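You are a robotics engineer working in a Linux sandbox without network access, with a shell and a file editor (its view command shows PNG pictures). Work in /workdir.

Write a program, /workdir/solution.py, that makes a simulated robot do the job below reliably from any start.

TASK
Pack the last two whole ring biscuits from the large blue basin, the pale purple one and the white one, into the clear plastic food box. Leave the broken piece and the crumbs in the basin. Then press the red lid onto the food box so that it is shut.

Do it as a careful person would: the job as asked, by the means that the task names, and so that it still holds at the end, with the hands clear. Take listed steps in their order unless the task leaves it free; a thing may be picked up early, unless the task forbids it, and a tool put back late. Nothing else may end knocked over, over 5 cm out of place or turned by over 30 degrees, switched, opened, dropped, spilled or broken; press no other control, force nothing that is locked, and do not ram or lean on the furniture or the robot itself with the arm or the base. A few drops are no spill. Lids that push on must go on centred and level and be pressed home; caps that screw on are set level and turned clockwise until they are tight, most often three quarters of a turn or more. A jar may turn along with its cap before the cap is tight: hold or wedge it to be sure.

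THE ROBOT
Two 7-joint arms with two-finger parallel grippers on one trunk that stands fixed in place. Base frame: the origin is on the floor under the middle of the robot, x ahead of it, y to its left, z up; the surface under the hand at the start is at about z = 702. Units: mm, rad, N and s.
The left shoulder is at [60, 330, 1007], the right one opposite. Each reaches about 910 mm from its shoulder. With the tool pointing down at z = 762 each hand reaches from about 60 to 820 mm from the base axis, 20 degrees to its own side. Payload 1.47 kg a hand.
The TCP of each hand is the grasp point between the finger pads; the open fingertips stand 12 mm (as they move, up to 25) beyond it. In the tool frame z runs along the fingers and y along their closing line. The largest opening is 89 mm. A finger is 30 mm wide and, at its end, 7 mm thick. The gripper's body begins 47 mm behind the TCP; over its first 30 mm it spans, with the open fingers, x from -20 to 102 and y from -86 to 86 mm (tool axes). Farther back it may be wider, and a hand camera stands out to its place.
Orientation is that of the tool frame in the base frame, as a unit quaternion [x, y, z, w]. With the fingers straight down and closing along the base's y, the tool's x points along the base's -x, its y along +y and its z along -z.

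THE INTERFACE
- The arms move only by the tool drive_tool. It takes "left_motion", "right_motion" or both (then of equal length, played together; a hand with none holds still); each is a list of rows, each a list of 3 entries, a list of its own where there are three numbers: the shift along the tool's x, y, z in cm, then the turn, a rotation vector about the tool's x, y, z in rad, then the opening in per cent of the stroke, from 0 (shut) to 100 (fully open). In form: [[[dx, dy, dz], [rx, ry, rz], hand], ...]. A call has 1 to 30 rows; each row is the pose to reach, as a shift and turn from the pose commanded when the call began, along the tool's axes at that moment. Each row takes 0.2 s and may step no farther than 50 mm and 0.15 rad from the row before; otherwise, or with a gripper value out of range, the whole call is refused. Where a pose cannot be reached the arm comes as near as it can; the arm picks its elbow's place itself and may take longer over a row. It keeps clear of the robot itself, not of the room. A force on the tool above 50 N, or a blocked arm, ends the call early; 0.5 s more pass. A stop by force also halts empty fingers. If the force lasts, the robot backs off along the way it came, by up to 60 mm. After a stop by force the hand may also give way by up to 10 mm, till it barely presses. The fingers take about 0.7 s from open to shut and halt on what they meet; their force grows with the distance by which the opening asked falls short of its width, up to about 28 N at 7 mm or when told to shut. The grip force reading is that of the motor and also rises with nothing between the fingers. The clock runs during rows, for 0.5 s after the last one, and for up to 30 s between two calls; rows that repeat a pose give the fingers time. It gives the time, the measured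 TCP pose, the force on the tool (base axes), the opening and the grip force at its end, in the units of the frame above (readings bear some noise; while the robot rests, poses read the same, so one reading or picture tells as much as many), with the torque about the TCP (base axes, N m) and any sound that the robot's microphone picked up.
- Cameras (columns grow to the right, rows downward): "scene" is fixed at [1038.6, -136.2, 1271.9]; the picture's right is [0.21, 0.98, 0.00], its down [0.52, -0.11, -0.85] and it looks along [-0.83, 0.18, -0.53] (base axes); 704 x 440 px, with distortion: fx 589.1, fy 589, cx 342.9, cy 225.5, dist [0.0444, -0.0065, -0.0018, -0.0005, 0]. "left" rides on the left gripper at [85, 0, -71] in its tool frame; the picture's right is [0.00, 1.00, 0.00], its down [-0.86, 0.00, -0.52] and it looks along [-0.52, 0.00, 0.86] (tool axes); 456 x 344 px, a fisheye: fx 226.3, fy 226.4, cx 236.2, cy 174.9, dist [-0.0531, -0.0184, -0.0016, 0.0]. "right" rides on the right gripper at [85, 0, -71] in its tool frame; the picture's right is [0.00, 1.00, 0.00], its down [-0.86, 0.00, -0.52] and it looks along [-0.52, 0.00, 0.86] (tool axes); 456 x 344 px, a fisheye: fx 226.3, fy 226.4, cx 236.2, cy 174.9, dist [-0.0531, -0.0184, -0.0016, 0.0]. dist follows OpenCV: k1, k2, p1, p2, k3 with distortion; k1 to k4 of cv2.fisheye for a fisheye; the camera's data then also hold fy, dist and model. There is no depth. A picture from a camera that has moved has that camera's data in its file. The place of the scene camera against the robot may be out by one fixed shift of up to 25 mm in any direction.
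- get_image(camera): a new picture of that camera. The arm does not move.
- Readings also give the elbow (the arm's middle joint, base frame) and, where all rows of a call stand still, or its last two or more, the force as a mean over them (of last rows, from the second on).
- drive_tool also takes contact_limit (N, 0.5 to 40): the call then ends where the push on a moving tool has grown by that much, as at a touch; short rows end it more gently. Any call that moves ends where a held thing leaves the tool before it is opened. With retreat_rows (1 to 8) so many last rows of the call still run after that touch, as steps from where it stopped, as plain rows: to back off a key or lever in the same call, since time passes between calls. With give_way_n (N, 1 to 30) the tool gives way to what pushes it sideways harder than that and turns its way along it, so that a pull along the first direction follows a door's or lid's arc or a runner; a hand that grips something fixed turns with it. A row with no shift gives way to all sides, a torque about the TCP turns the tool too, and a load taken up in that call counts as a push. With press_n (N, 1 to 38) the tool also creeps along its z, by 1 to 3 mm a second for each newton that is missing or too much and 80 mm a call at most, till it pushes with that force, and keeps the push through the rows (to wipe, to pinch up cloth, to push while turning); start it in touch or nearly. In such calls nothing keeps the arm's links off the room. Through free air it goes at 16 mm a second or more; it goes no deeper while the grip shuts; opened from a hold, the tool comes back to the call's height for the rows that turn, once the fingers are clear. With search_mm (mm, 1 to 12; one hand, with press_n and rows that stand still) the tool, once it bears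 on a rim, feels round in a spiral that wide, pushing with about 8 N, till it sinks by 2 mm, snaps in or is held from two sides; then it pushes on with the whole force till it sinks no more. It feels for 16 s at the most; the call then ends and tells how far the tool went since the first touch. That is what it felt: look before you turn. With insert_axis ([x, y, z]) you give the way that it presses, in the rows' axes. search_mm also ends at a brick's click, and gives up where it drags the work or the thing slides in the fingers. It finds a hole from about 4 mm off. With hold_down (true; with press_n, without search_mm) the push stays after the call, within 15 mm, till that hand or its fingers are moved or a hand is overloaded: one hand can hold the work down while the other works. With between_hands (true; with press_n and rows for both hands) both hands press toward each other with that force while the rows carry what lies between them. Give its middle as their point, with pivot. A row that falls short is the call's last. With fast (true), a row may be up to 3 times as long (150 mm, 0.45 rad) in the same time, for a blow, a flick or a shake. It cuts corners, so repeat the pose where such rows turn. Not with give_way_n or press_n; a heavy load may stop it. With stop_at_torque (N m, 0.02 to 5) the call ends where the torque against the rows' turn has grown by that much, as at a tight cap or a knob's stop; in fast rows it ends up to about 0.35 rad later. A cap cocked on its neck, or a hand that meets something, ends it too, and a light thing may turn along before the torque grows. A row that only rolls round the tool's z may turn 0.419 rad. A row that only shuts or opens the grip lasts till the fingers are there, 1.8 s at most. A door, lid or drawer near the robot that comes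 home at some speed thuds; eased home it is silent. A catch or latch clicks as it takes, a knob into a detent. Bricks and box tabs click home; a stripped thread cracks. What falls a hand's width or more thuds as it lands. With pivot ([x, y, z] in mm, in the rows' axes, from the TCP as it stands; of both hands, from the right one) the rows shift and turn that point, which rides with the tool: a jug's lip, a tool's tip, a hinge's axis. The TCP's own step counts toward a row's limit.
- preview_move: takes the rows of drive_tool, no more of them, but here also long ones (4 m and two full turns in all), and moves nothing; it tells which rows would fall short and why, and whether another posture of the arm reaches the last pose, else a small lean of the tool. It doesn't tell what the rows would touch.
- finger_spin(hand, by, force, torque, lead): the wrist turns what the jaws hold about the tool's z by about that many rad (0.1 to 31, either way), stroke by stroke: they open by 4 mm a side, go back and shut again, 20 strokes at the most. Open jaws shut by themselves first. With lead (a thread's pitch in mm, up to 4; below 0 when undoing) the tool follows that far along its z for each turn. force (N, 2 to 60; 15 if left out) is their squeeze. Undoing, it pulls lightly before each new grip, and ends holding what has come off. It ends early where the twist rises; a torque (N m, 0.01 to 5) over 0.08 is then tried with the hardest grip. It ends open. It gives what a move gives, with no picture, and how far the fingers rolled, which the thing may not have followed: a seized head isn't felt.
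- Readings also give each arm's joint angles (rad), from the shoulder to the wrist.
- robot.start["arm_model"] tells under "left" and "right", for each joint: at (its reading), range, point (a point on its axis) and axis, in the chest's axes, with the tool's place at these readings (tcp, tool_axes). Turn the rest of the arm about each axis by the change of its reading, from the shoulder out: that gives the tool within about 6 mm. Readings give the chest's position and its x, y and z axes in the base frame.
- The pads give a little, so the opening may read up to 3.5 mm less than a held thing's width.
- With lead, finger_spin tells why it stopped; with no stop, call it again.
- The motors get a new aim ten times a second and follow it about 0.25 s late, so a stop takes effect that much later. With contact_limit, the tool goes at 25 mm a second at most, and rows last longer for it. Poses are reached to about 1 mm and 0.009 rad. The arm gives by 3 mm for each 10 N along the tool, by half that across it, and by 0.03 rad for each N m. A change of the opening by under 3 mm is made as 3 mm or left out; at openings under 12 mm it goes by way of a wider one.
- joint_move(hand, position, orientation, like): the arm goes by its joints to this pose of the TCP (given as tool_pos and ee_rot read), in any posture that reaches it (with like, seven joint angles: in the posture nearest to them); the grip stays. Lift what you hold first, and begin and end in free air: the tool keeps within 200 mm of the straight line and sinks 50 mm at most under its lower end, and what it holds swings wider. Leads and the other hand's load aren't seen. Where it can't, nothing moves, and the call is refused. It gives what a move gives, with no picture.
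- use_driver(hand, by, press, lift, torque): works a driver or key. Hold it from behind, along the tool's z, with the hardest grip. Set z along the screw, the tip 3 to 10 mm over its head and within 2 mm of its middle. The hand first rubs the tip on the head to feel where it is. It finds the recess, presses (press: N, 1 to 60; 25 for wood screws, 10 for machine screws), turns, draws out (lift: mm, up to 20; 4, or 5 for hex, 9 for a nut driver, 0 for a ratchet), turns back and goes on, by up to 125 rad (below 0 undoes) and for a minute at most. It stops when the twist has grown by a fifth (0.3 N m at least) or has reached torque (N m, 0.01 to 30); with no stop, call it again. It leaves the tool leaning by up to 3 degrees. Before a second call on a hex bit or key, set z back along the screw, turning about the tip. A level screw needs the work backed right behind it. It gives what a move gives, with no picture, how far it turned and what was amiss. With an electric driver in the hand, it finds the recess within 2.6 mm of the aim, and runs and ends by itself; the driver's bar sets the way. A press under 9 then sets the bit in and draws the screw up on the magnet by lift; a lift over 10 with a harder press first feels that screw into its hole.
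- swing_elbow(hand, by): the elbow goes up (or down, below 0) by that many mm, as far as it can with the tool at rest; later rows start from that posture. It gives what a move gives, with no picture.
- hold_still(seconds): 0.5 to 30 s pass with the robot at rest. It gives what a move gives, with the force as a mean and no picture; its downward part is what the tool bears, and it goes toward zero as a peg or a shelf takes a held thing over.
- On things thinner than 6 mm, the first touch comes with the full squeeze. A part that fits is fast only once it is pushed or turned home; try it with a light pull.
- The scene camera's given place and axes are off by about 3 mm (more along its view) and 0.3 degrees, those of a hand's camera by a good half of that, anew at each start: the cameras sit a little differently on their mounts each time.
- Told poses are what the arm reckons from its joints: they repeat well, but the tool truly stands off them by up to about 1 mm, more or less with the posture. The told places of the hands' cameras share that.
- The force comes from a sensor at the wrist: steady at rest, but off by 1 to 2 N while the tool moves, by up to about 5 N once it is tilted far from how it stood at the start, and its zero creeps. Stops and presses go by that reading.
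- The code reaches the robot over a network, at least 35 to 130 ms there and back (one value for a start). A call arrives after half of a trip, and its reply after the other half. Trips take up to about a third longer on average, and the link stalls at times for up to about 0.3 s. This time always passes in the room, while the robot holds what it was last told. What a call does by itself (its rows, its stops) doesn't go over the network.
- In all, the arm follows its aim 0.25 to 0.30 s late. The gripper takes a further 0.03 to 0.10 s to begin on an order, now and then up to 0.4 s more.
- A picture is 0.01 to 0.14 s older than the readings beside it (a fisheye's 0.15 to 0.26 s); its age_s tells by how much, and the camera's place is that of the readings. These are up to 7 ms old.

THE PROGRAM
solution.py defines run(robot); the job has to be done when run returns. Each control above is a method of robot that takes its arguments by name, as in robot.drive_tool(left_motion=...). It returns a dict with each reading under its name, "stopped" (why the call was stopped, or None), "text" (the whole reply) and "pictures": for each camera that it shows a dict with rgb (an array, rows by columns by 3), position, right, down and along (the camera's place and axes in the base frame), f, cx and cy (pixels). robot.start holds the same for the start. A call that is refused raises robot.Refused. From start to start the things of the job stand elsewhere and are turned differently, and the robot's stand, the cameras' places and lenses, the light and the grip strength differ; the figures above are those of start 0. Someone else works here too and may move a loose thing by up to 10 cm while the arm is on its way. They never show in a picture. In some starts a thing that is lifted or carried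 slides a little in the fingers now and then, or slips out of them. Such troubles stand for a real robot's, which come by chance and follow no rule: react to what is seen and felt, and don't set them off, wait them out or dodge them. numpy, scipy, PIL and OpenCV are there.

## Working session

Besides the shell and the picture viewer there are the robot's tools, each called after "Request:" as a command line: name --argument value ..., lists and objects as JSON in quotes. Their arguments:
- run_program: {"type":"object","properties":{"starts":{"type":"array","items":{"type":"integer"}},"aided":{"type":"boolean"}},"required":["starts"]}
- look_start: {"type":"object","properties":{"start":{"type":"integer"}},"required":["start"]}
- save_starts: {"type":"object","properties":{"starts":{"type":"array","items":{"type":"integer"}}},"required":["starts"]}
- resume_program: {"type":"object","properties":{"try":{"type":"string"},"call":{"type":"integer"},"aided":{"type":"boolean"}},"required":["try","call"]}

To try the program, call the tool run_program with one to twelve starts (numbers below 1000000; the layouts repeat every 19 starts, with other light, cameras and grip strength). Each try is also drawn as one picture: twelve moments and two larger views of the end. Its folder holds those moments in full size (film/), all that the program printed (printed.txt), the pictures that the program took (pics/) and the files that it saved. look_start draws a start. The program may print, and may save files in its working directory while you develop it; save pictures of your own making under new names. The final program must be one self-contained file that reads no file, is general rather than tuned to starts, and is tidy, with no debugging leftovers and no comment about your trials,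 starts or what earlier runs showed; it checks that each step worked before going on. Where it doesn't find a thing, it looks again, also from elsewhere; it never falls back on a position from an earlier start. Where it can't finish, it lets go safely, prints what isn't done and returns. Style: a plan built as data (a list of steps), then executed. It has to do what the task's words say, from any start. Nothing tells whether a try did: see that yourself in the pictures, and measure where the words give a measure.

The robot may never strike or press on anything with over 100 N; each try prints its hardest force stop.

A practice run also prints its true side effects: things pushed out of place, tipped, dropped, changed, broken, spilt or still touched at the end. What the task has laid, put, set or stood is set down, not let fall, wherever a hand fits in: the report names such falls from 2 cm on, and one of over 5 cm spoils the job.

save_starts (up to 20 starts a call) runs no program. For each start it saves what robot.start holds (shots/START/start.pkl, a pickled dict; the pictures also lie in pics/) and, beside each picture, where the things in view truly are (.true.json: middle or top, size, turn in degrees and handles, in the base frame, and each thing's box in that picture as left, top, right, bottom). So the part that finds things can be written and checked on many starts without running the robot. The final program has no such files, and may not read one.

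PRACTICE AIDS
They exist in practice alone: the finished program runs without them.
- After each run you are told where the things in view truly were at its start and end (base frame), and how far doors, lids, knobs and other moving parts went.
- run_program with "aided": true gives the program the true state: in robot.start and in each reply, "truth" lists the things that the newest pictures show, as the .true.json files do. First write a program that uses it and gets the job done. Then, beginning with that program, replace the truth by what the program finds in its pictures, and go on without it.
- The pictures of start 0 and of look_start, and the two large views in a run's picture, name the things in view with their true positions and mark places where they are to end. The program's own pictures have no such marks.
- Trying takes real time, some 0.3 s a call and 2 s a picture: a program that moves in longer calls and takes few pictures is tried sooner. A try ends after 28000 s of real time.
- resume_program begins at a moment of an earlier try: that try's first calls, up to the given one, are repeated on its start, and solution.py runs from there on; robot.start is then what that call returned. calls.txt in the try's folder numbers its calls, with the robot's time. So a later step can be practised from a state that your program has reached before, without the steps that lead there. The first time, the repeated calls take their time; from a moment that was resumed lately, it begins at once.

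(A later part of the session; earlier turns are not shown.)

View /workdir/runs/052_start5013/film.png

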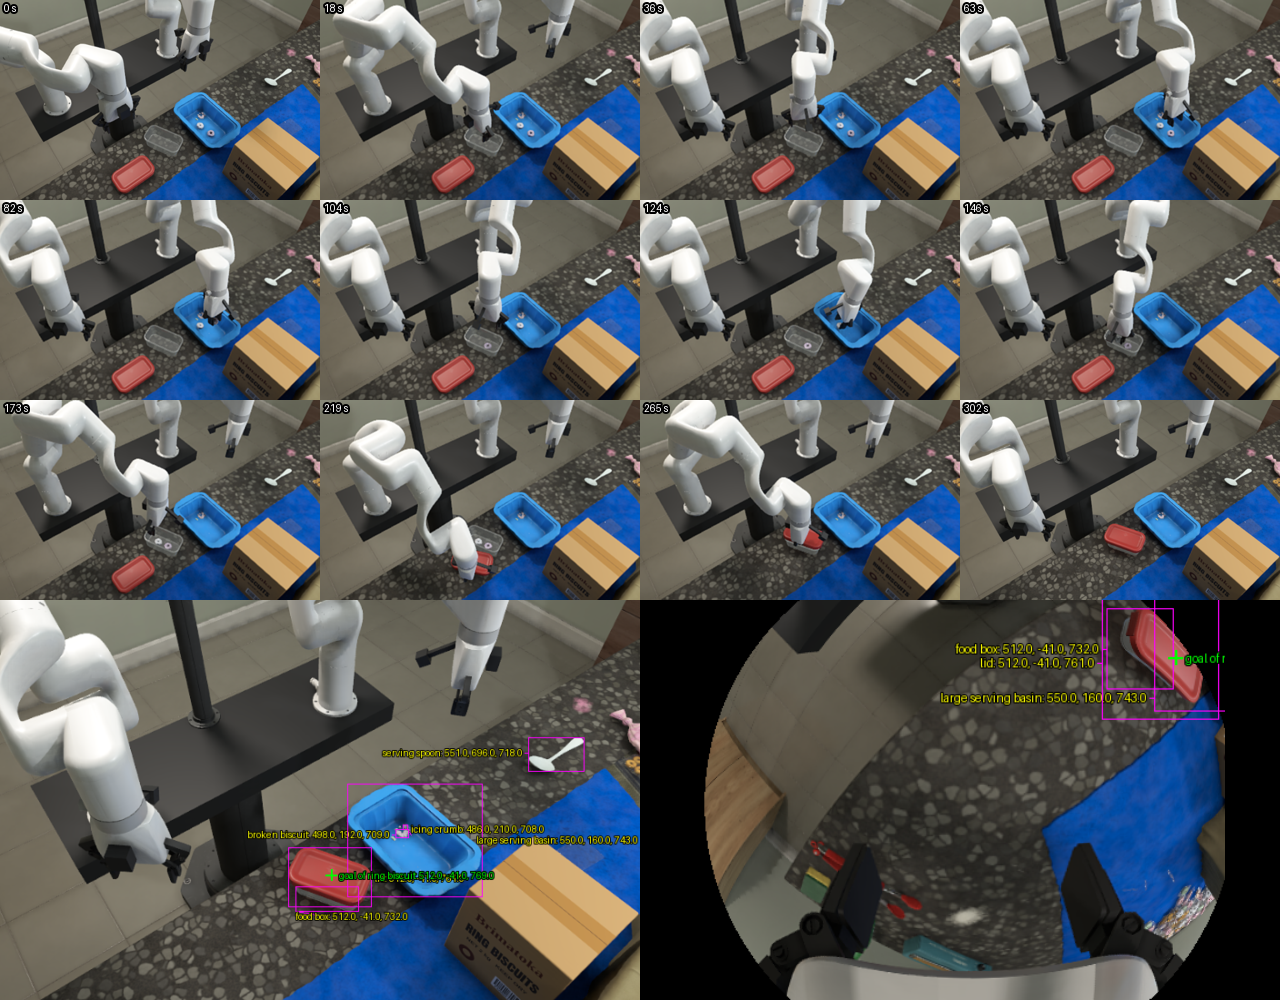

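View /workdir/runs/052_start5020/film.png

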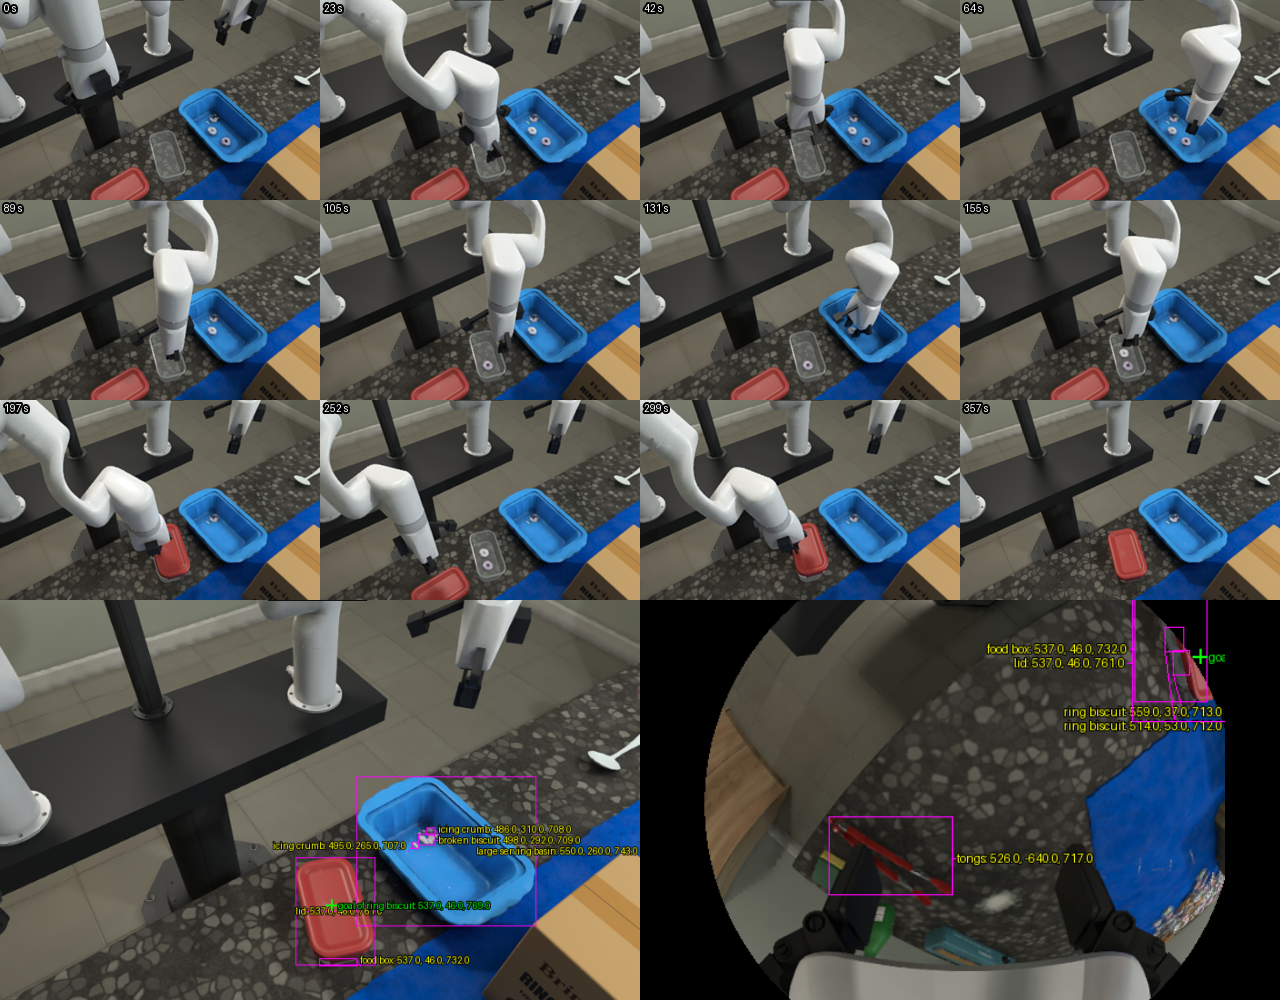

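View /workdir/runs/052_start5022/film.png

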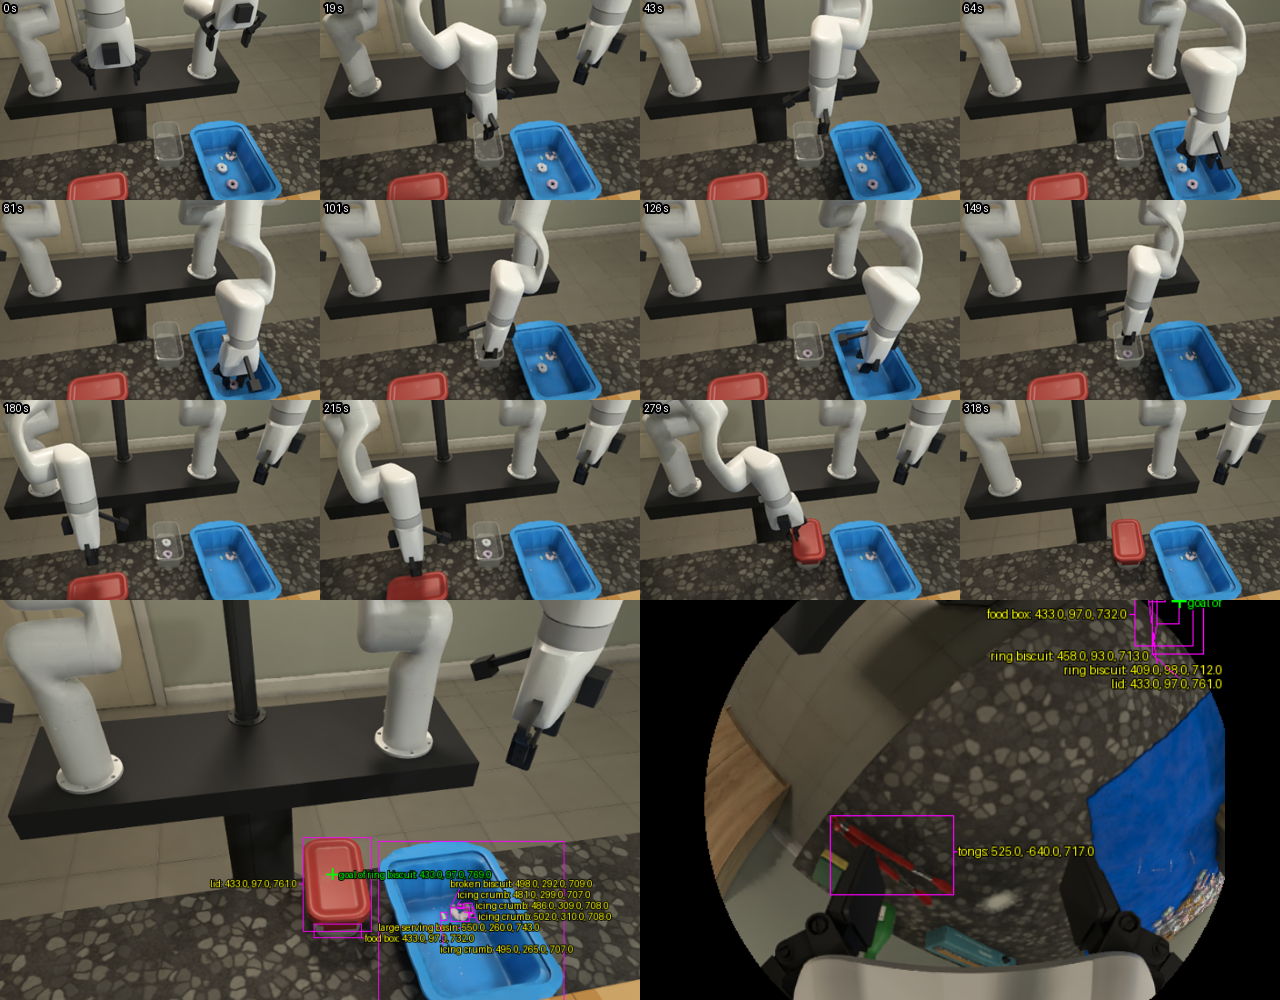

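```bash
cd /workdir && sed -n 420,1115p solution.py | cut -c1-130 | head -c 29000
```

```text
    return np.mean(level[body] > 0.5) > 0.925 and level[apart < 6].min() < 0.8 and colour.min() > 0.55 * colour.max()


def find_rings(view, middle, reach):
    """The pale, ring-like things that lie near a point and at its height, the clearest first."""
    border = RING_RADIUS + 7
    grid = level_grid(middle, reach + border, middle[2] + RING_HEIGHT, 1.0)
    rgb, seen = view.sample(view.rgb, grid)
    rgb = cv2.GaussianBlur(rgb, (0, 0), 1.0)
    red, blue = np.log(rgb[..., 0] + 15), np.log(rgb[..., 2] + 15)
    pale = np.minimum(red, blue)
    icing = pale - 0.5 * np.maximum(blue - red - 0.1, 0)
    size = len(pale) - 2 * border
    angles = np.linspace(0, 2 * np.pi, 24, endpoint=False)

    def circle(image, radius):
        corners = border + np.round(radius * np.c_[np.sin(angles), np.cos(angles)]).astype(int)
        return np.array([image[i:i + size, j:j + size] for i, j in corners])

    body = (circle(icing, 10) + circle(icing, 12.5)) / 2
    around = circle(icing, RING_RADIUS + 4)
    closed = np.sort(body, axis=0)[2] - np.median(around, axis=0)
    free = np.sort(body - around, axis=0)[5]
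    score = np.minimum(closed, free) * circle(seen, RING_RADIUS).all(axis=0)
    score = np.pad(cv2.GaussianBlur(score, (0, 0), 1.0), border)
    rings = []
    while score.max() > MIN_RING_SCORE:
        best = float(score.max())
        apart = np.linalg.norm(grid - grid[np.unravel_index(score.argmax(), score.shape)], axis=2)
        weight = np.maximum(score - 0.6 * best, 0) * (apart < 7)
        r, g, b = rgb[(apart > 8) & (apart < 13)].mean(axis=0)
        foot = at_height(np.tensordot(weight, grid, 2) / weight.sum(), middle[2])
        rings.append(Ring(foot, best, float((r + b) / (2 * g + 1)), is_whole_ring(rgb, pale, apart)))
        score[apart < 22] = 0
    return rings


# ---------------------------------------------------------------- moving a hand

class Trouble(Exception):
    """A step has not worked."""


class Link:
    """Calls the robot, and keeps its newest readings and what it has heard."""

    def __init__(self, robot):
        self.robot = robot
        self.readings = robot.start
        self.heard = []

    def call(self, control, **arguments):
        try:
            reply = getattr(self.robot, control)(**arguments)
        except self.robot.Refused as refusal:
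            raise Trouble(f"{control} was refused: {refusal}") from refusal
        if "left_tool_pos" in reply:
            self.readings = reply
        if reply.get("heard"):
            self.heard.append(str(reply["heard"]))
        return reply


class Hand:
    STROKE = 88.8
    SAFE_HEIGHT = BASIN_TOP + 45

    def __init__(self, link, side):
        self.link = link
        self.side = side
        self.sign = 1 if side == "left" else -1
        self.shoulder = np.array(link.readings["arm_model"][side]["point"][0], float)
        self.asked = self.STROKE
        self.mount = Pose()
        self.cramped = False

    def reading(self, name):
        return self.link.readings[f"{self.side}_{name}"]

    @property
    def pose(self):
        return Pose(self.reading("tool_pos"), Rotation.from_quat(self.reading("ee_rot")).as_matrix())

    def holds(self):
        return self.reading("width") > max(self.asked, 1.0) and self.reading("grip_force") > 1.2

    def bearing(self, point):
        return float(np.degrees(np.arctan2(point[1] - self.shoulder[1], point[0] - self.shoulder[0])))

    def wrist(self, pose):
        """How far the last joint is wound at this pose; its stops are near 0 and 360."""
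        m = pose.R @ FINGERS_DOWN
        yaw = np.degrees(np.arctan2(m[1, 0] - m[0, 1], m[0, 0] + m[1, 1]))
        return (self.sign * (yaw - self.bearing(pose.p)) + 10) % 360 - 10

    def yaw_for(self, point, wrist):
        return self.bearing(point) + self.sign * wrist

    def can_turn_to(self, pose):
        return 25 < self.wrist(pose) < 325

    def path(self, goal, pace, start=None):
        """Eased poses to the goal, turning the way that keeps off the wrist's stops."""
        start = start or self.pose
        swing = self.yaw_for(goal.p, self.wrist(goal)) - self.yaw_for(start.p, self.wrist(start))
        unswung = Pose(goal.p, turn("z", -swing) @ goal.R)
        angle = np.hypot(swing, start.angle_to(unswung))
        count = int(1.3 * max(np.linalg.norm(goal.p - start.p) / pace, angle / 7.5)) + 1
        ticks = (np.arange(count) + 0.5) / count
        speed = np.minimum(0.2, np.minimum(ticks, 1 - ticks))
        poses = []
        for share in np.cumsum(speed) / speed.sum():
            between = start.toward(unswung, share)
            poses.append(Pose(between.p, turn("z", share * swing) @ between.R))
        return poses

    def drive(self, steps, **options):
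        """One call; steps are poses relative to the tool. Returns why it stopped, if it did."""
        opening = float(np.clip(100 * self.asked / self.STROKE, 0, 100))
        rows = [[(s.p / 10).tolist(), Rotation.from_matrix(s.R).as_rotvec().tolist(), opening] for s in steps]
        return self.link.call("drive_tool", **{f"{self.side}_motion": rows}, **options)["stopped"]

    def follow(self, poses, **options):
        start = self.pose
        while poses:
            count = next((k for k, pose in enumerate(poses[:30]) if k and start.angle_to(pose) > 165), 30)
            leg, poses = poses[:count], poses[count:]
            stopped = self.drive([start.inverse() @ pose for pose in leg], **options)
            if stopped:
                return stopped
            start = leg[-1]
        return None

    def go_through(self, poses, **options):
        stopped = self.follow(poses + poses[-1:], **options)
        if stopped:
            raise Trouble(stopped)
        if np.linalg.norm(self.pose.p - poses[-1].p) > 6 or self.pose.angle_to(poses[-1]) > 3:
            self.cramped = True
            raise Trouble(f"the {self.side} hand fell short of {poses[-1].p.round()}")

    def move(self, goal, pace=35, **options):
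        self.go_through(self.path(goal, pace), **options)

    def rise(self):
        if self.pose.p[2] < self.SAFE_HEIGHT - 3:
            self.move(self.pose.at_height(self.SAFE_HEIGHT), pace=20)

    def travel(self, goal):
        """Go up, across above the things on the table, and down."""
        if self.cramped:
            self.cramped = False
            self.rest()
        self.rise()
        self.move(goal.at_height(max(goal.p[2], self.SAFE_HEIGHT)))
        if goal.p[2] < self.SAFE_HEIGHT:
            self.move(goal, pace=5, contact_limit=6)

    def touch(self, goal, force=2.0):
        """Creep toward the goal; True if something was met on the way."""
        start = self.pose
        count = int(np.linalg.norm(goal.p - start.p) / 0.9) + 1
        poses = [start.toward(goal, (k + 1) / count) for k in range(count)]
        return bool(self.follow(poses, contact_limit=force))

    def press(self, force):
        """Push along the fingers with that force for three seconds, and back off."""
        self.drive([Pose()] * 15, press_n=force)
        self.drive([Pose((0, 0, -5 * k)) for k in range(1, 8)])

    def set_opening(self, opening):
        self.asked = opening
        self.drive([Pose()] * 2)

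    def let_go(self):
        """Set down what the hand holds, straight below it, and lift the hand clear."""
        if self.holds():
            self.touch(self.pose.at_height(TABLE + 15))
            self.set_opening(self.reading("width") + 6)
        self.rise()
        self.asked = self.STROKE

    def look(self):
        self.link.call("hold_still", seconds=0.5)
        picture = self.link.call("get_image", camera=self.side)["pictures"][self.side]
        return View(picture, self.pose, max(self.reading("width"), 0), self.mount)

    def viewpoint(self, point, distance, wrist):
        """The tool's pose that shows a point from that far above, clear of the fingers."""
        tool = tool_down(point, self.yaw_for(point, wrist))
        return tool @ Pose(np.array([0.33 * distance, 0, -distance]) - CAMERA_SEAT)

    def look_at(self, point, distance, wrist=None):
        wrist = np.clip(self.wrist(self.pose) if wrist is None else wrist, 35, 315)
        self.travel(self.viewpoint(point, distance, wrist))
        return self.look()

    def lookouts(self):
        """High poses that together show this hand's part of the table; the first is its rest."""
        points = [(x, self.sign * y, TABLE + 290) for x, y in LOOKOUTS]
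        return [tool_down(point, self.yaw_for(point, 35)) for point in points]

    def straighten(self, pose):
        """Take up the working posture, elbow up, at a pose in free air."""
        self.link.call("joint_move", hand=self.side, position=pose.p.tolist(),
                       orientation=Rotation.from_matrix(pose.R).as_quat().tolist(), like=ELBOW_UP)

    def rest(self):
        pose = self.lookouts()[0]
        if np.linalg.norm(self.pose.p - pose.p) > 6:
            self.travel(pose)
            self.straighten(pose)


# ---------------------------------------------------------------- the job

RING_OPENING = 44
# The jaws move by no less than 3 mm, so each tighter squeeze begins from a wider opening.
RING_SQUEEZES = (31.2, 30.4, 29.6, 28.8)
JAW_STEP = 3.2
# Pairs of the hand's pitch and how far the pads' middle is set off the ring's.
RING_PITCHES = ((0, 0), (0, 5), (10, 3), (18, 4))
PINCH_LEAN = 14
PINCH_OPENING = 27
RIM_WIDTH = 12.8
SKIRT_DEPTH = 17
PRESS_FORCES = (26, 36)

# The lid fits too closely to be lowered straight on. One end tab, and then the far
# side's skirt, are hooked over the box and keep drawing it into line while the lid is
# levelled. Then the box is slid back to its place and the lid is lowered onto it.
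HOOKING = [
    # rows, along, across, height, dip of the end, dip of the side
    (0, 5.0, 5.0, 28, 4, 0),
    (7, 5.0, 5.0, 18, 4, 0),
    (6, -4.0, 5.0, 18, 4, 0),
    (6, -5.0, 5.0, 14, 0, 3),
    (2, -3.6, 5.0, 14, 0, 3),
    (6, -3.6, 5.0, 11, 0, 10),
    (5, -3.6, -2.0, 11, 0, 10),
    (3, -3.6, -3.0, 8, 0, 7),
    (8, -3.6, -9.0, 3.5, 0, 2.5),
    (2, -3.6, -9.5, 3, 0, 0),
    (8, 0.0, 0.0, 3, 0, 0),
    (10, 0.0, 0.0, -6, 0, 0),
]


def hooking_way(side):
    """The lid's poses relative to its seat while it is hooked on, held by that side."""
    table = np.array(HOOKING, float)
    ends = np.cumsum(table[:, 0])
    poses = []
    for row in range(int(ends[-1]) + 1):
        along, across, height, end_dip, side_dip = (np.interp(row, ends, column) for column in table.T[1:])
        skirt = Pose((along, -side * across, height - SKIRT_DEPTH), turn("y", end_dip) @ turn("x", side * side_dip))
        poses.append(skirt @ Pose(SKIRT_DEPTH * UP))
    return poses


def pinch_on_lid(side, facing, opening, inner_tip):
    """The tool's pose in the lid's frame, astride the raised rim of a long side.

    The hand leans outward, so that the outer fingertip bears on the skirt while
    the inner one stands on the sunken panel, inner_tip from the lid's middle.
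    """
    axes = turn("x", -side * PINCH_LEAN) @ turn("z", facing) @ FINGERS_DOWN
    outward = axes[:, 1] * np.sign(axes[1, 1]) * side
    tip = np.array([0, side * inner_tip, -PANEL_DEPTH])
    return Pose(tip + outward * opening / 2 - axes[:, 2] * finger_reach(opening), axes)


def is_seated(lid):
    return abs(lid.p[2] - LID_ON_BOX) < 4 and lid.tilt < 4


def is_on_table(lid):
    return abs(lid.p[2] - TABLE - LID_HEIGHT) < 4 and lid.tilt < 6


class Job:
    def __init__(self, robot):
        self.link = Link(robot)
        self.left = Hand(self.link, "left")
        self.right = Hand(self.link, "right")
        self.box = self.basin = self.lid = None
        self.ring_grip = self.ring_home = None
        self.lid_grip = self.lid_home = None
        self.failed_grips = []  # A grip is listed when it is begun, and struck off once it holds.
        self.pressed_in_vain = False

    # ---- looking

    def search(self, hand, finder, name):
        """What the finder sees from where the hand is, or else from one of its lookouts."""
        for lookout in [None] + hand.lookouts()[::-1]:
            if lookout:
                hand.travel(lookout)
            found = finder(hand.look())
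            if found:
                return found
        raise Trouble(f"the {name} is not in sight")

    def see_box(self, hand, wrist=None):
        """Find the box afresh from close above it, and return that view."""
        for _ in range(3):
            view = hand.look_at(self.box.p, 160, wrist)
            fit = find_box(view)
            if fit and flat_distance(fit.pose.p, self.box.p) < 20:
                self.box = fit.pose
                return view
            self.box = (fit or self.search(hand, find_box, "food box")).pose
        raise Trouble("the food box cannot be measured")

    def see_basin(self):
        if self.basin:
            self.left.travel(self.left.viewpoint(self.basin.p, 260, 40))
        self.basin = self.search(self.left, find_basin, "basin")

    def see_lid(self):
        """Find the lid afresh from two sides."""
        hand = self.right
        for _ in range(3):
            self.lid = self.lid or self.search(hand, spot_lid, "lid")
            first = hand.look_at(self.lid.p, 200)
            rough = spot_lid(first)
            if rough:
                hand.travel(hand.viewpoint(rough.p, 200, hand.wrist(hand.pose)).shifted((0, -50, 0)))
                fit = fit_lid([first, hand.look()], rough)
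                if is_sound(fit):
                    self.lid = fit.pose
                    return
            self.lid = rough
        raise Trouble("the lid cannot be measured")

    def ground(self, points, margin):
        """The height of the table, basin or box under each point, with these grown by a margin."""
        local = self.basin.inverse()(points)
        wall = np.interp(BASIN_FLOOR.outside_by(local) + margin, [0, 14], [TABLE, BASIN_TOP])
        height = np.where(BASIN.outside_by(local) < margin, wall, TABLE)
        on_box = BOX.outline.outside_by(self.box.inverse()(points)) < margin
        return np.where(on_box, np.maximum(height, BOX_TOP), height)

    def room(self, points):
        """The sideways room that these points have, up to 8 mm; below 0 if they would collide."""
        free = [m for m in range(-6, 9, 2) if np.all(np.maximum(points[:, 2], TABLE) >= self.ground(points, m))]
        return max(free) if free and points[:, 2].min() > TABLE - 5 else -20

    def times_failed(self, grip):
        """How often the tool has come away empty from about this pose."""
        return sum(flat_distance(grip.p, other.p) < 25 and grip.angle_to(other) < 35 for other in self.failed_grips)

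    # ---- getting ready

    def ready_arms(self):
        for hand in (self.left, self.right):
            hand.straighten(hand.lookouts()[1])

    def survey(self):
        self.see_basin()
        self.lid = self.lid_home = self.search(self.right, spot_lid, "lid")
        self.left.rest()
        self.box = self.search(self.right, find_box, "food box").pose

    def calibrate(self, side, wrists):
        """Learn how the camera sits on its hand from views of the box at several turns."""
        hand, other = (self.left, self.right) if side == "left" else (self.right, self.left)
        other.rest()
        views = [self.see_box(hand, wrist) for wrist in wrists]
        fit = fit_shape(views, BOX, self.box.at_height(BOX_TOP), (10, 10, 0, 0, 0, 5),
                        mount_freedom=(2, 2, 4, 0.2, 0.2, 0.2))
        if not is_sound(fit):
            raise Trouble("the views of the box disagree")
        hand.mount = hand.mount @ fit.mount

    # ---- the biscuits

    def is_in_box(self, point):
        return BOX.outline.outside_by(self.box.inverse()(point)) < -15

    def packed_rings(self, expected):
        """The rings' places in the box's frame; if there are too few, it is seen from other sides too."""
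        for wrist in (None, 50, 130, 210):
            view = self.see_box(self.left, wrist)
            rings = [ring for ring in find_rings(view, at_height(self.box.p, BOX_BOTTOM), 80)
                     if ring.whole and self.is_in_box(ring.foot)]
            if len(rings) >= expected:
                break
        return [self.box.inverse()(ring.foot) for ring in rings]

    def loose_ring(self):
        """A whole ring in the basin, the purple one first, or else one on its rim or on the table nearby."""
        self.see_basin()
        between = (self.basin.p + self.box.p) / 2
        looks = [(self.basin.p, BASIN_BOTTOM, 130, wrist) for wrist in (60, 160)] + [(between, BASIN_TOP, 90, 60)]
        looks += [(between + (x, y, 0), TABLE, 180, 60) for x, y in ((0, 0), (90, -20), (60, -120), (-50, -120))]
        for spot, level, reach, wrist in looks:
            middle = at_height(spot, level)
            view = self.left.look_at(middle, 212, wrist)
            rings = [ring for ring in find_rings(view, middle, reach) if ring.whole and not self.is_in_box(ring.foot)]
            if rings:
                return max(rings, key=lambda ring: ring.purple), view
        raise Trouble("no loose ring biscuit is in sight")

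    def choose_ring_grip(self, ring, view):
        """The tool's pose relative to the ring's foot that best clears walls, crumbs and the other ring."""
        foot = ring.foot
        grid = level_grid(foot, 50, foot[2] + RING_HEIGHT / 2, 2.0)
        pale, _ = view.sample(2 * view.rgb.min(axis=2) - view.rgb.max(axis=2), grid)
        apart = np.linalg.norm((grid - foot)[..., :2], axis=2)
        clutter = grid[(apart > RING_RADIUS + 4) & (pale > 0.75 * np.median(pale[apart < 13]))]
        hull = hand_hull(RING_OPENING)

        def merit(grip):
            tool = grip.shifted(foot)
            near = np.abs(tool.inverse()(clutter))
            trodden = np.sum((near[:, 0] < 18) & (near[:, 1] < RING_OPENING / 2 + 10))
            return (self.room(tool(hull)) - min(trodden, 15) * 0.4 - (180 - tool.tilt) * 0.25
                    - 0.2 * abs(grip.inverse()(8 * UP)[0]) - abs(self.left.wrist(tool) - 90) * 0.008
                    - 4 * self.times_failed(tool))

        reach = finger_reach(2 * RING_RADIUS)
        grips = [tool_down((1.5 + 0.21 * pitch) * UP, yaw, pitch) @ Pose((off_centre, 0, -reach))
                 for pitch, off_centre in RING_PITCHES for yaw in range(0, 360, 10)]
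        return max((g for g in grips if self.left.can_turn_to(g.shifted(foot))), key=merit)

    def confirm_ring(self, ring):
        """The ring as seen from just above it; it has to be there, unless a wall is in the way."""
        view = self.left.look()
        closer = find_rings(view, ring.foot, 12)
        if closer and flat_distance(closer[0].foot, ring.foot) < 7:
            return closer[0]
        sight = np.linspace(ring.foot + RING_HEIGHT * UP, view.camera.p, 30)
        if np.all(sight[:, 2] > self.ground(sight, RING_RADIUS)):
            raise Trouble("the ring is no longer where it was seen")
        return ring

    def squeeze_ring(self):
        """Close in short steps, so that the jaws meet the ring gently, until the grip is just firm."""
        hand = self.left
        for opening in RING_SQUEEZES:
            for steps_left in (3, 2, 1, 0):
                hand.set_opening(opening + steps_left * JAW_STEP)
            if hand.holds() and hand.reading("grip_force") > 3:
                return
        hand.set_opening(RING_OPENING)
        raise Trouble("the fingers closed on nothing")

    def pick_ring(self):
        hand = self.left
        ring, view = self.loose_ring()
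        self.ring_grip = self.choose_ring_grip(ring, view)
        self.failed_grips.append(self.ring_grip.shifted(ring.foot))
        hand.asked = RING_OPENING
        hand.travel(self.ring_grip.shifted(ring.foot + 42 * UP))
        grip = self.ring_grip.shifted(self.confirm_ring(ring).foot)
        hand.move(grip.shifted(16 * UP), pace=5, contact_limit=4)
        hand.touch(grip.shifted(-8 * UP))
        if hand.pose.p[2] > grip.p[2] + 2:
            raise Trouble("the fingers stopped above the ring")
        hand.move(hand.pose.shifted(2 * UP))
        self.squeeze_ring()
        self.ring_home = hand.pose.at_height(hand.SAFE_HEIGHT)
        hand.rise()
        if not hand.holds():
            raise Trouble("the ring did not come up with the fingers")
        self.failed_grips.pop()

    def place_ring(self, packed):
        """Set the held ring down in the freer half of the box, the jaws along the box."""
        hand = self.left

        def release_pose():
            feet = [at_height(self.box((x, 0, 0)), BOX_BOTTOM) for x in (-23, 23)]
            foot = max(feet, key=lambda f: min([flat_distance(f, self.box(p)) for p in packed], default=f[0]))
            turns = [level_pose(foot, self.box.yaw + yaw - self.ring_grip.yaw) for yaw in (90, 270)]
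            return min((t @ self.ring_grip for t in turns if hand.can_turn_to(t @ self.ring_grip)),
                       key=lambda pose: abs(hand.wrist(pose) - hand.wrist(hand.pose)))

        for _ in range(4):
            aim = release_pose()
            hand.travel(aim.at_height(hand.SAFE_HEIGHT))
            found = self.search(hand, find_box, "food box").pose
            self.box = level_pose(found.p, self.box.yaw + wrap(found.yaw - self.box.yaw, 180))
            if flat_distance(release_pose().p, aim.p) < 10:
                break
        if not hand.holds():
            raise Trouble("the ring slipped from the fingers")
        goal = release_pose()
        hand.travel(goal.shifted(18 * UP))
        touched = hand.touch(goal.shifted(-6 * UP))
        if not touched:
            raise Trouble("the ring met no floor")
        hand.set_opening(hand.reading("width") + 5)
        hand.rise()

    def pack_ring(self, count):
        """Bring the number of whole rings in the box up to count."""
        hand = self.left
        hand.rise()
        if not hand.holds():
            hand.asked = hand.STROKE
        packed = self.packed_rings(count - 1)
        if len(packed) >= count:
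            return
        if not hand.holds():
            self.pick_ring()
        self.place_ring(packed)
        hand.asked = hand.STROKE
        if len(self.packed_rings(count)) < count:
            raise Trouble("the ring is not seen in the box")

    # ---- the lid

    def choose_pinch(self):
        """The lid's side to pinch, the hand's facing, and the lid's yaw on the box."""
        hand, hull = self.right, hand_hull(PINCH_OPENING)

        def merit(choice):
            side, facing, yaw = choice
            pinch = pinch_on_lid(side, facing, PINCH_OPENING, 32)
            take, lay = self.lid @ pinch, level_pose(at_height(self.box.p, LID_ON_BOX), yaw) @ pinch
            if not (hand.can_turn_to(take) and hand.can_turn_to(lay)):
                return -np.inf
            return (self.room(take(hull)) + self.room(lay(hull)) - abs(hand.wrist(take) - hand.wrist(lay)) / 45
                    - abs(hand.wrist(take) - 120) / 200 - flat_distance(lay.p, hand.shoulder) / 60
                    - (180 - take.tilt) / 5 - 8 * self.times_failed(take))

        return max(((side, facing, self.box.yaw + half) for side in (-1, 1) for facing in (0, 180)
                    for half in (0, 180)), key=merit)

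    def pinch_lid(self, side, facing):
        hand = self.right
        astride = pinch_on_lid(side, facing, PINCH_OPENING, 32)
        self.failed_grips.append(self.lid @ astride)
        hand.asked = PINCH_OPENING
        hand.travel(self.lid @ astride.shifted(25 * UP))
        fit = fit_shape([hand.look()], LID, self.lid, (8, 8, 1, 1, 1, 4))
        if not is_sound(fit):
            raise Trouble("the lid is no longer where it was seen")
        self.lid = fit.pose
        hand.move(self.lid @ astride.shifted(7 * UP), pace=5, contact_limit=4)
        hand.touch(self.lid @ astride.shifted(-4 * UP))
        sunk = self.lid.inverse()(hand.pose.p)[2] - astride.p[2]
        closing = pinch_on_lid(side, facing, RIM_WIDTH, 36.5).shifted((sunk + 0.5) * UP)
        self.lid_grip = closing.inverse()
        hand.asked = RIM_WIDTH + 3
        hand.move(self.lid @ closing, pace=1.5)
        hand.set_opening(0)
        if abs(hand.reading("width") - RIM_WIDTH) > 3:
            hand.set_opening(PINCH_OPENING)
            raise Trouble("the fingers missed the lid's rim")
        self.failed_grips.pop()

    def see_held_lid(self):
        """Measure afresh how the lid sits in the fingers."""
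        view = self.right.look()
        fit = max((fit_shape([view], LID, view.tool @ self.lid_grip, (5,) * 6, reaches)
                   for reaches in [(4, 2, 1.5), (12, 8, 4, 2, 1.5), (24, 16, 12, 8, 4, 2, 1.5)]),
                  key=lambda fit: fit.support)
        if not (self.right.holds() and is_sound(fit, 0.5)):
            raise Trouble("the lid has slipped")
        self.lid, self.lid_grip = fit.pose, view.tool.inverse() @ fit.pose

    def carry_lid(self, goal):
        """Take the held lid to above the goal, only as high as the things on its way require."""
        hand = self.right
        underside = self.lid_grip(np.vstack([LID.base, LID.base / 2]) - LID_HEIGHT * UP)
        way = hand.path(goal @ self.lid_grip.inverse(), 15)
        lifts = [np.max(self.ground(pose(underside), 8) - pose(underside)[:, 2]) + 8 for pose in way]
        heights = np.maximum.accumulate([pose.p[2] + lift for pose, lift in zip(way, lifts)])
        poses = [hand.pose]
        for k, pose in enumerate(way):
            z = max(height - 10 * max(ahead - 2, 0) for ahead, height in enumerate(heights[k:]))
            if z > poses[-1].p[2] + 12:
                poses += hand.path(poses[-1].at_height(z), 10, poses[-1])
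            poses.append(pose.at_height(max(z, poses[-1].p[2])))
        self.lid = None
        hand.go_through(poses[1:])

    def put_lid_back(self):
        if self.right.holds():
            self.carry_lid(self.lid_home)
        self.right.let_go()

    def hook_lid(self, seat, side):
        hand = self.right
        way = [seat @ pose for pose in hooking_way(side)]
        for _ in range(2):
            self.see_held_lid()
            hand.move(way[0] @ self.lid_grip.inverse(), pace=4, contact_limit=4)
        touched = hand.follow([pose @ self.lid_grip.inverse() for pose in way[1:]], contact_limit=2.5)
        self.see_held_lid()
        if not (touched and is_seated(self.lid)):
            raise Trouble("the lid has not gone over the box's rim")

    def lay_lid(self):
        hand = self.right
        self.put_lid_back()
        self.left.rest()
        self.see_lid()
        if self.has_snapped() or is_seated(self.lid) and not self.pressed_in_vain:
            return
        side, facing, yaw = self.choose_pinch()
        if is_on_table(self.lid):
            self.lid_home = self.lid
            self.see_box(hand, hand.wrist(tool_down(self.box.p, yaw + facing)))
        self.pinch_lid(side, facing)
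        self.pressed_in_vain = False
        seat = level_pose(at_height(self.box.p, LID_ON_BOX), yaw + wrap(self.box.yaw - yaw, 180))
        self.carry_lid(seat)
        self.hook_lid(seat, side)
        self.box = level_pose(at_height(self.lid.p, BOX_TOP), self.lid.yaw)
        hand.set_opening(RIM_WIDTH + 8)
        hand.rise()

    def has_snapped(self):
        return any("snap" in sound for sound in self.link.heard)

    def press_lid(self):
        """Press the middle of the lid with the shut fingers until it snaps, and see that it stays down."""
        hand = self.right
        hand.let_go()
        self.see_lid()
        if not is_seated(self.lid):
            raise Trouble("the lid does not lie level on the box")
        hand.asked = 0
        panel = self.lid((0, 0, finger_reach(0) - PANEL_DEPTH))
        on_panel = min((tool_down(panel, self.lid.yaw + half) for half in (0, 180)),
                       key=lambda pose: abs(hand.wrist(pose) - 175))
        for force in PRESS_FORCES:
            hand.travel(on_panel.shifted(4 * UP))
            hand.press(force)
            if self.has_snapped():
                break
        else:
            self.pressed_in_vain = True
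            raise Trouble("the lid did not snap")
        hand.let_go()
        self.see_lid()
        if not is_seated(self.lid):
            self.link.heard.clear()
            raise Trouble("the lid has not stayed down")

    # ---- ending

    def withdraw(self):
        """Put back anything that is still held, and take both hands away."""
        if self.left.holds():
            self.left.travel(self.ring_home)
        self.left.let_go()
        self.left.rest()
        self.put_lid_back()
        self.right.rest()


# ---------------------------------------------------------------- the plan

# A step is tried up to `tries` times; with `step_back`, the step before it is redone between tries.
Step = namedtuple("Step", "aim action arguments tries step_back", defaults=[False])

PLAN = [
    Step("bring the arms into their working posture", J
```

```bash
cd /workdir && tail -48 solution.py; for s in 5013 5020 5022; do echo "== $s"; ls runs/052_start$s; grep -n -i -B3 -A1 "left the tool" runs/052_start$s/calls.txt | cut -c1-260; done; head -5 runs/052_start5013/calls.txt | cut -c1-300
```

```text
        if self.left.holds():
            self.left.travel(self.ring_home)
        self.left.let_go()
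        self.left.rest()
        self.put_lid_back()
        self.right.rest()


# ---------------------------------------------------------------- the plan

# A step is tried up to `tries` times; with `step_back`, the step before it is redone between tries.
Step = namedtuple("Step", "aim action arguments tries step_back", defaults=[False])

PLAN = [
    Step("bring the arms into their working posture", Job.ready_arms, {}, 2),
    Step("find the basin, the lid and the box", Job.survey, {}, 3),
    Step("calibrate the right camera", Job.calibrate, {"side": "right", "wrists": (45, 120, 195)}, 3),
    Step("calibrate the left camera", Job.calibrate, {"side": "left", "wrists": (195, 120, 45)}, 3),
    Step("pack the first ring biscuit", Job.pack_ring, {"count": 1}, 8),
    Step("pack the second ring biscuit", Job.pack_ring, {"count": 2}, 8),
    Step("lay the lid on the box", Job.lay_lid, {}, 12),
    Step("press the lid shut", Job.press_lid, {}, 3, step_back=True),
    Step("take the hands away", Job.withdraw, {}, 3),
]


def carry_out(job, number):
    """True if that step of the plan has worked within its tries."""
    step = PLAN[number]
    for tried in range(step.tries):
        if tried and step.step_back and not carry_out(job, number - 1):
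            break
        try:
            step.action(job, **step.arguments)
            return True
        except Trouble as trouble:
            print(f"Trying to {step.aim}: {trouble}")
    return False


def run(robot):
    job = Job(robot)
    for number, step in enumerate(PLAN):
        if not carry_out(job, number):
            carry_out(job, len(PLAN) - 1)
            print("Not done: " + "; ".join(s.aim for s in PLAN[number:-1] or [step]))
            return
    print("Done: both ring biscuits are in the food box, and its lid has snapped shut.")
== 5013
calls.txt
film
film.png
pics
printed.txt
solution.py
== 5020
calls.txt
film
film.png
pics
printed.txt
solution.py
== 5022
calls.txt
film
film.png
pics
printed.txt
solution.py
1 1.3 s joint_move
2 3.8 s joint_move
3 4.8 s hold_still
4 4.9 s get_image
5 6.0 s hold_still
```

```bash
cd /workdir && cat dev/build.sh; cat dev/s.sh; ls dev src; cat src/*dbg* 2>/dev/null | head -80
```

```text
#!/bin/bash
cd /workdir
if [ "$1" = final ]; then cat src/*.py | grep -v '#D$' > solution.py; else cat src/*.py dev/dbg.py $1 > solution.py; fi
python3 -m py_compile solution.py && wc -l solution.py
#!/bin/bash
# summary of the last N runs
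for d in $(ls -d /workdir/runs/* | tail -$1); do echo "== $(basename $d)"; grep -E "${2:-TROUBLE|STOP|HEARD}" $d/log.txt | cut -c1-${3:-170}; tail -2 $d/printed.txt | grep -v -E "^Done|^Trying" | cut -c1-200; done
dev:
a.jpg
build.sh
common.py
d.sh
dbg.py
final_v1.py
final_v2.py
j.py
lib0.py
m_left.jpg
m_right.jpg
m_scene.jpg
mont.py
patches.pkl
s.sh
src_before_rim
t1.py
t10.py
t11.py
t12.py
t13.py
t14.py
t15.py
t2.py
t3.py
t4.py
t5.py
t6.py
t7.py
t8.py
t9.py
t_all.py
t_lid.py
t_rings.py
t_rings2.py
t_rings3.py
t_rings4.py
v.py
x_alt.py
x_drop.py
x_latch.py
x_moved.py
x_press.py
x_rdrop.py
x_res.py
x_res2.py
x_ring.py
x_seat.py
x_seat2.py
x_seat3.py
x_short.py
x_tmp.py
x_two.py

src:
00_head.py
10_geom.py
20_sizes.py
30_view.py
40_fit.py
50_find.py
60_hand.py
70_job.py
90_plan.py
```

```bash
cd /workdir && cat dev/dbg.py && dev/build.sh
```

```text
import pickle
_D = dict(n=0, truth=None, log=open("log.txt", "w"))
def _w(*a):
    print(_D["n"], *a, file=_D["log"], flush=True)
def dbg_call(control, arguments, reply):
    _D["n"] += 1
    if control == "get_image":
        _D["truth"] = reply.get("truth")
        for t in _D["truth"] or []:
            if not all(k in t for k in ("size", "centre", "yaw", "tilt")): continue
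            key = (t["name"], tuple(t["size"])); old = _D.setdefault(key, t)
            if np.linalg.norm(np.subtract(t["centre"], old["centre"])) > 3.5:
                _w("MOVED", t["name"], _f(old["centre"], 0), old["yaw"], "->", _f(t["centre"], 0), t["yaw"], "t", t["tilt"]); _D[key] = t
    if reply.get("heard"): _w("HEARD", reply["heard"])
    if reply.get("stopped") and "changed by as much" not in reply["stopped"]: _w("STOP", reply["stopped"][:90])
def dbg_pic(hand, picture):
    pickle.dump(dict(pic=picture, truth=_D["truth"], mount=(hand.mount.p, hand.mount.R), st={k: v for k, v in hand.link.readings.items() if k not in ("pictures", "truth")}), open(f"v{_D['n']:03d}.pkl", "wb"))
def _f(a, n=1): return "[" + " ".join(f"{x:.{n}f}" for x in np.ravel(a)) + "]"
def dbg(tag, x):
    tr = [t for t in _D["truth"] or [] if t["name"] == {"box": "food box", "lid": "lid", "rings": "ring biscuit", "packed": "ring biscuit"}.get(tag)]
    tr = " ".join(f"| T {_f(t['centre'], 0)} {t['yaw']:.0f} t{t['tilt']}" for t in tr)
    if isinstance(x, Fit):
        m = f"mount {_f(x.mount.p)} {_f(Rotation.from_matrix(x.mount.R).as_rotvec(degrees=True), 2)}" if x.mount.p.any() else ""
        _w(tag, _f(x.pose.p), f"yaw {x.pose.yaw:.1f} tilt {x.pose.tilt:.1f} s{x.support:.2f} v{x.in_sight:.2f}", m, tr)
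    elif isinstance(x, Pose): _w(tag, _f(x.p), f"yaw {x.yaw:.1f} tilt {x.tilt:.1f}", tr)
    elif tag in ("rings", "packed"): _w(tag, *[f"{_f(r.foot)} s{r.score:.2f} p{r.purple:.2f}" for r in x], tr)
    elif isinstance(x, tuple): _w(tag, *[a if isinstance(a, str) else _f(a) for a in x])
    else: _w(tag, x if isinstance(x, str) else _f(x))

_run = run
def run(robot):
    import traceback
    try: _run(robot)
    except Exception:
        _w("TROUBLE CRASH", traceback.format_exc())
1171 solution.py
```

Request:
run_program --starts '[5013,5020,5022]'

```text
start 5013: the program ran to its end; ended at 306 s after 187 calls; force stops 0; side effects: none; picture: runs/053_start5013/film.png
truly, at the start (base frame, mm): ring biscuit middle [595.0, 160.0, 712.0], turned -90.0 degrees; food box middle [510.0, -47.0, 732.0], turned 26.0 degrees; ring biscuit middle [535.0, 150.0, 711.0], turned -90.0 degrees; lid middle [550.0, -230.0, 720.0], turned -90.0 degrees; large serving basin middle [550.0, 160.0, 743.0], turned -90.0 degrees; broken biscuit middle [498.0, 192.0, 709.0], turned -92.0 degrees; icing crumb middle [486.0, 210.0, 708.0], turned -92.0 degrees
truly, at the end (base frame, mm): ring biscuit middle [534.0, -38.0, 713.0], turned -154.0 degrees; food box middle [511.0, -47.0, 732.0], turned 26.0 degrees; ring biscuit middle [489.0, -57.0, 712.0], turned -48.0 degrees; icing crumb middle [486.0, 210.0, 708.0], turned -92.0 degrees; broken biscuit middle [498.0, 192.0, 709.0], turned -92.0 degrees; large serving basin middle [550.0, 160.0, 743.0], turned -90.0 degrees; lid middle [511.0, -47.0, 761.0], turned -154.0 degrees; serving spoon middle [551.0, 696.0, 718.0], turned -89.0 degrees
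Trying to lay the lid on the box: stopped in row 6 (right hand): the held thing left the tool; the commanded pose is now the measured one
Trying to lay the lid on the box: stopped in row 6 (right hand): the held thing left the tool; the commanded pose is now the measured one
Done: both ring biscuits are in the food box, and its lid has snapped shut.

start 5020: the program ran to its end; ended at 275 s after 164 calls; force stops 0; side effects: none; picture: runs/053_start5020/film.png
truly, at the start (base frame, mm): ring biscuit middle [595.0, 260.0, 712.0], turned -90.0 degrees; food box middle [537.0, 47.0, 732.0], turned -20.0 degrees; ring biscuit middle [535.0, 250.0, 711.0], turned -90.0 degrees; lid middle [550.0, -130.0, 720.0], turned -90.0 degrees; large serving basin middle [550.0, 260.0, 743.0], turned -90.0 degrees; icing crumb middle [486.0, 310.0, 708.0], turned -92.0 degrees; broken biscuit middle [498.0, 292.0, 709.0], turned -92.0 degrees; icing crumb middle [495.0, 265.0, 707.0], turned -92.0 degrees
truly, at the end (base frame, mm): ring biscuit middle [561.0, 39.0, 713.0], turned -41.0 degrees; food box middle [538.0, 48.0, 732.0], turned -20.0 degrees; ring biscuit middle [517.0, 55.0, 712.0], turned -94.0 degrees; large serving basin middle [550.0, 260.0, 743.0], turned -90.0 degrees; icing crumb middle [486.0, 310.0, 708.0], turned -92.0 degrees; broken biscuit middle [498.0, 292.0, 709.0], turned -92.0 degrees; icing crumb middle [495.0, 265.0, 707.0], turned -92.0 degrees; tongs middle [526.0, -640.0, 717.0], turned 2.0 degrees; lid middle [538.0, 48.0, 763.0], turned -20.0 degrees
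Trying to lay the lid on the box: stopped in row 19 (right hand): the held thing left the tool; the commanded pose is now the measured one
Done: both ring biscuits are in the food box, and its lid has snapped shut.

start 5022: the program ran to its end; ended at 284 s after 167 calls; force stops 0; side effects: none; picture: runs/053_start5022/film.png
truly, at the start (base frame, mm): ring biscuit middle [595.0, 260.0, 712.0], turned -90.0 degrees; food box middle [432.0, 98.0, 732.0], turned -6.0 degrees; ring biscuit middle [535.0, 250.0, 711.0], turned -90.0 degrees; lid middle [550.0, -130.0, 720.0], turned -90.0 degrees; large serving basin middle [550.0, 260.0, 743.0], turned -90.0 degrees; icing crumb middle [481.0, 299.0, 707.0], turned -92.0 degrees; icing crumb middle [486.0, 309.0, 708.0], turned -92.0 degrees; icing crumb middle [495.0, 265.0, 707.0], turned -92.0 degrees; broken biscuit middle [498.0, 292.0, 709.0], turned -92.0 degrees; icing crumb middle [502.0, 310.0, 708.0], turned -93.0 degrees
truly, at the end (base frame, mm): ring biscuit middle [458.0, 95.0, 713.0], turned -29.0 degrees; food box middle [432.0, 97.0, 732.0], turned -6.0 degrees; ring biscuit middle [409.0, 99.0, 712.0], turned -84.0 degrees; large serving basin middle [550.0, 260.0, 743.0], turned -90.0 degrees; icing crumb middle [486.0, 309.0, 708.0], turned -92.0 degrees; icing crumb middle [481.0, 299.0, 707.0], turned -92.0 degrees; icing crumb middle [502.0, 310.0, 708.0], turned -93.0 degrees; broken biscuit middle [498.0, 292.0, 709.0], turned -92.0 degrees; icing crumb middle [495.0, 265.0, 707.0], turned -92.0 degrees; lid middle [432.0, 97.0, 761.0], turned -5.0 degrees; tongs middle [525.0, -640.0, 717.0], turned 2.0 degrees
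Trying to lay the lid on the box: stopped in row 5 (right hand): the held thing left the tool; the commanded pose is now the measured one
Done: both ring biscuits are in the food box, and its lid has snapped shut.
```

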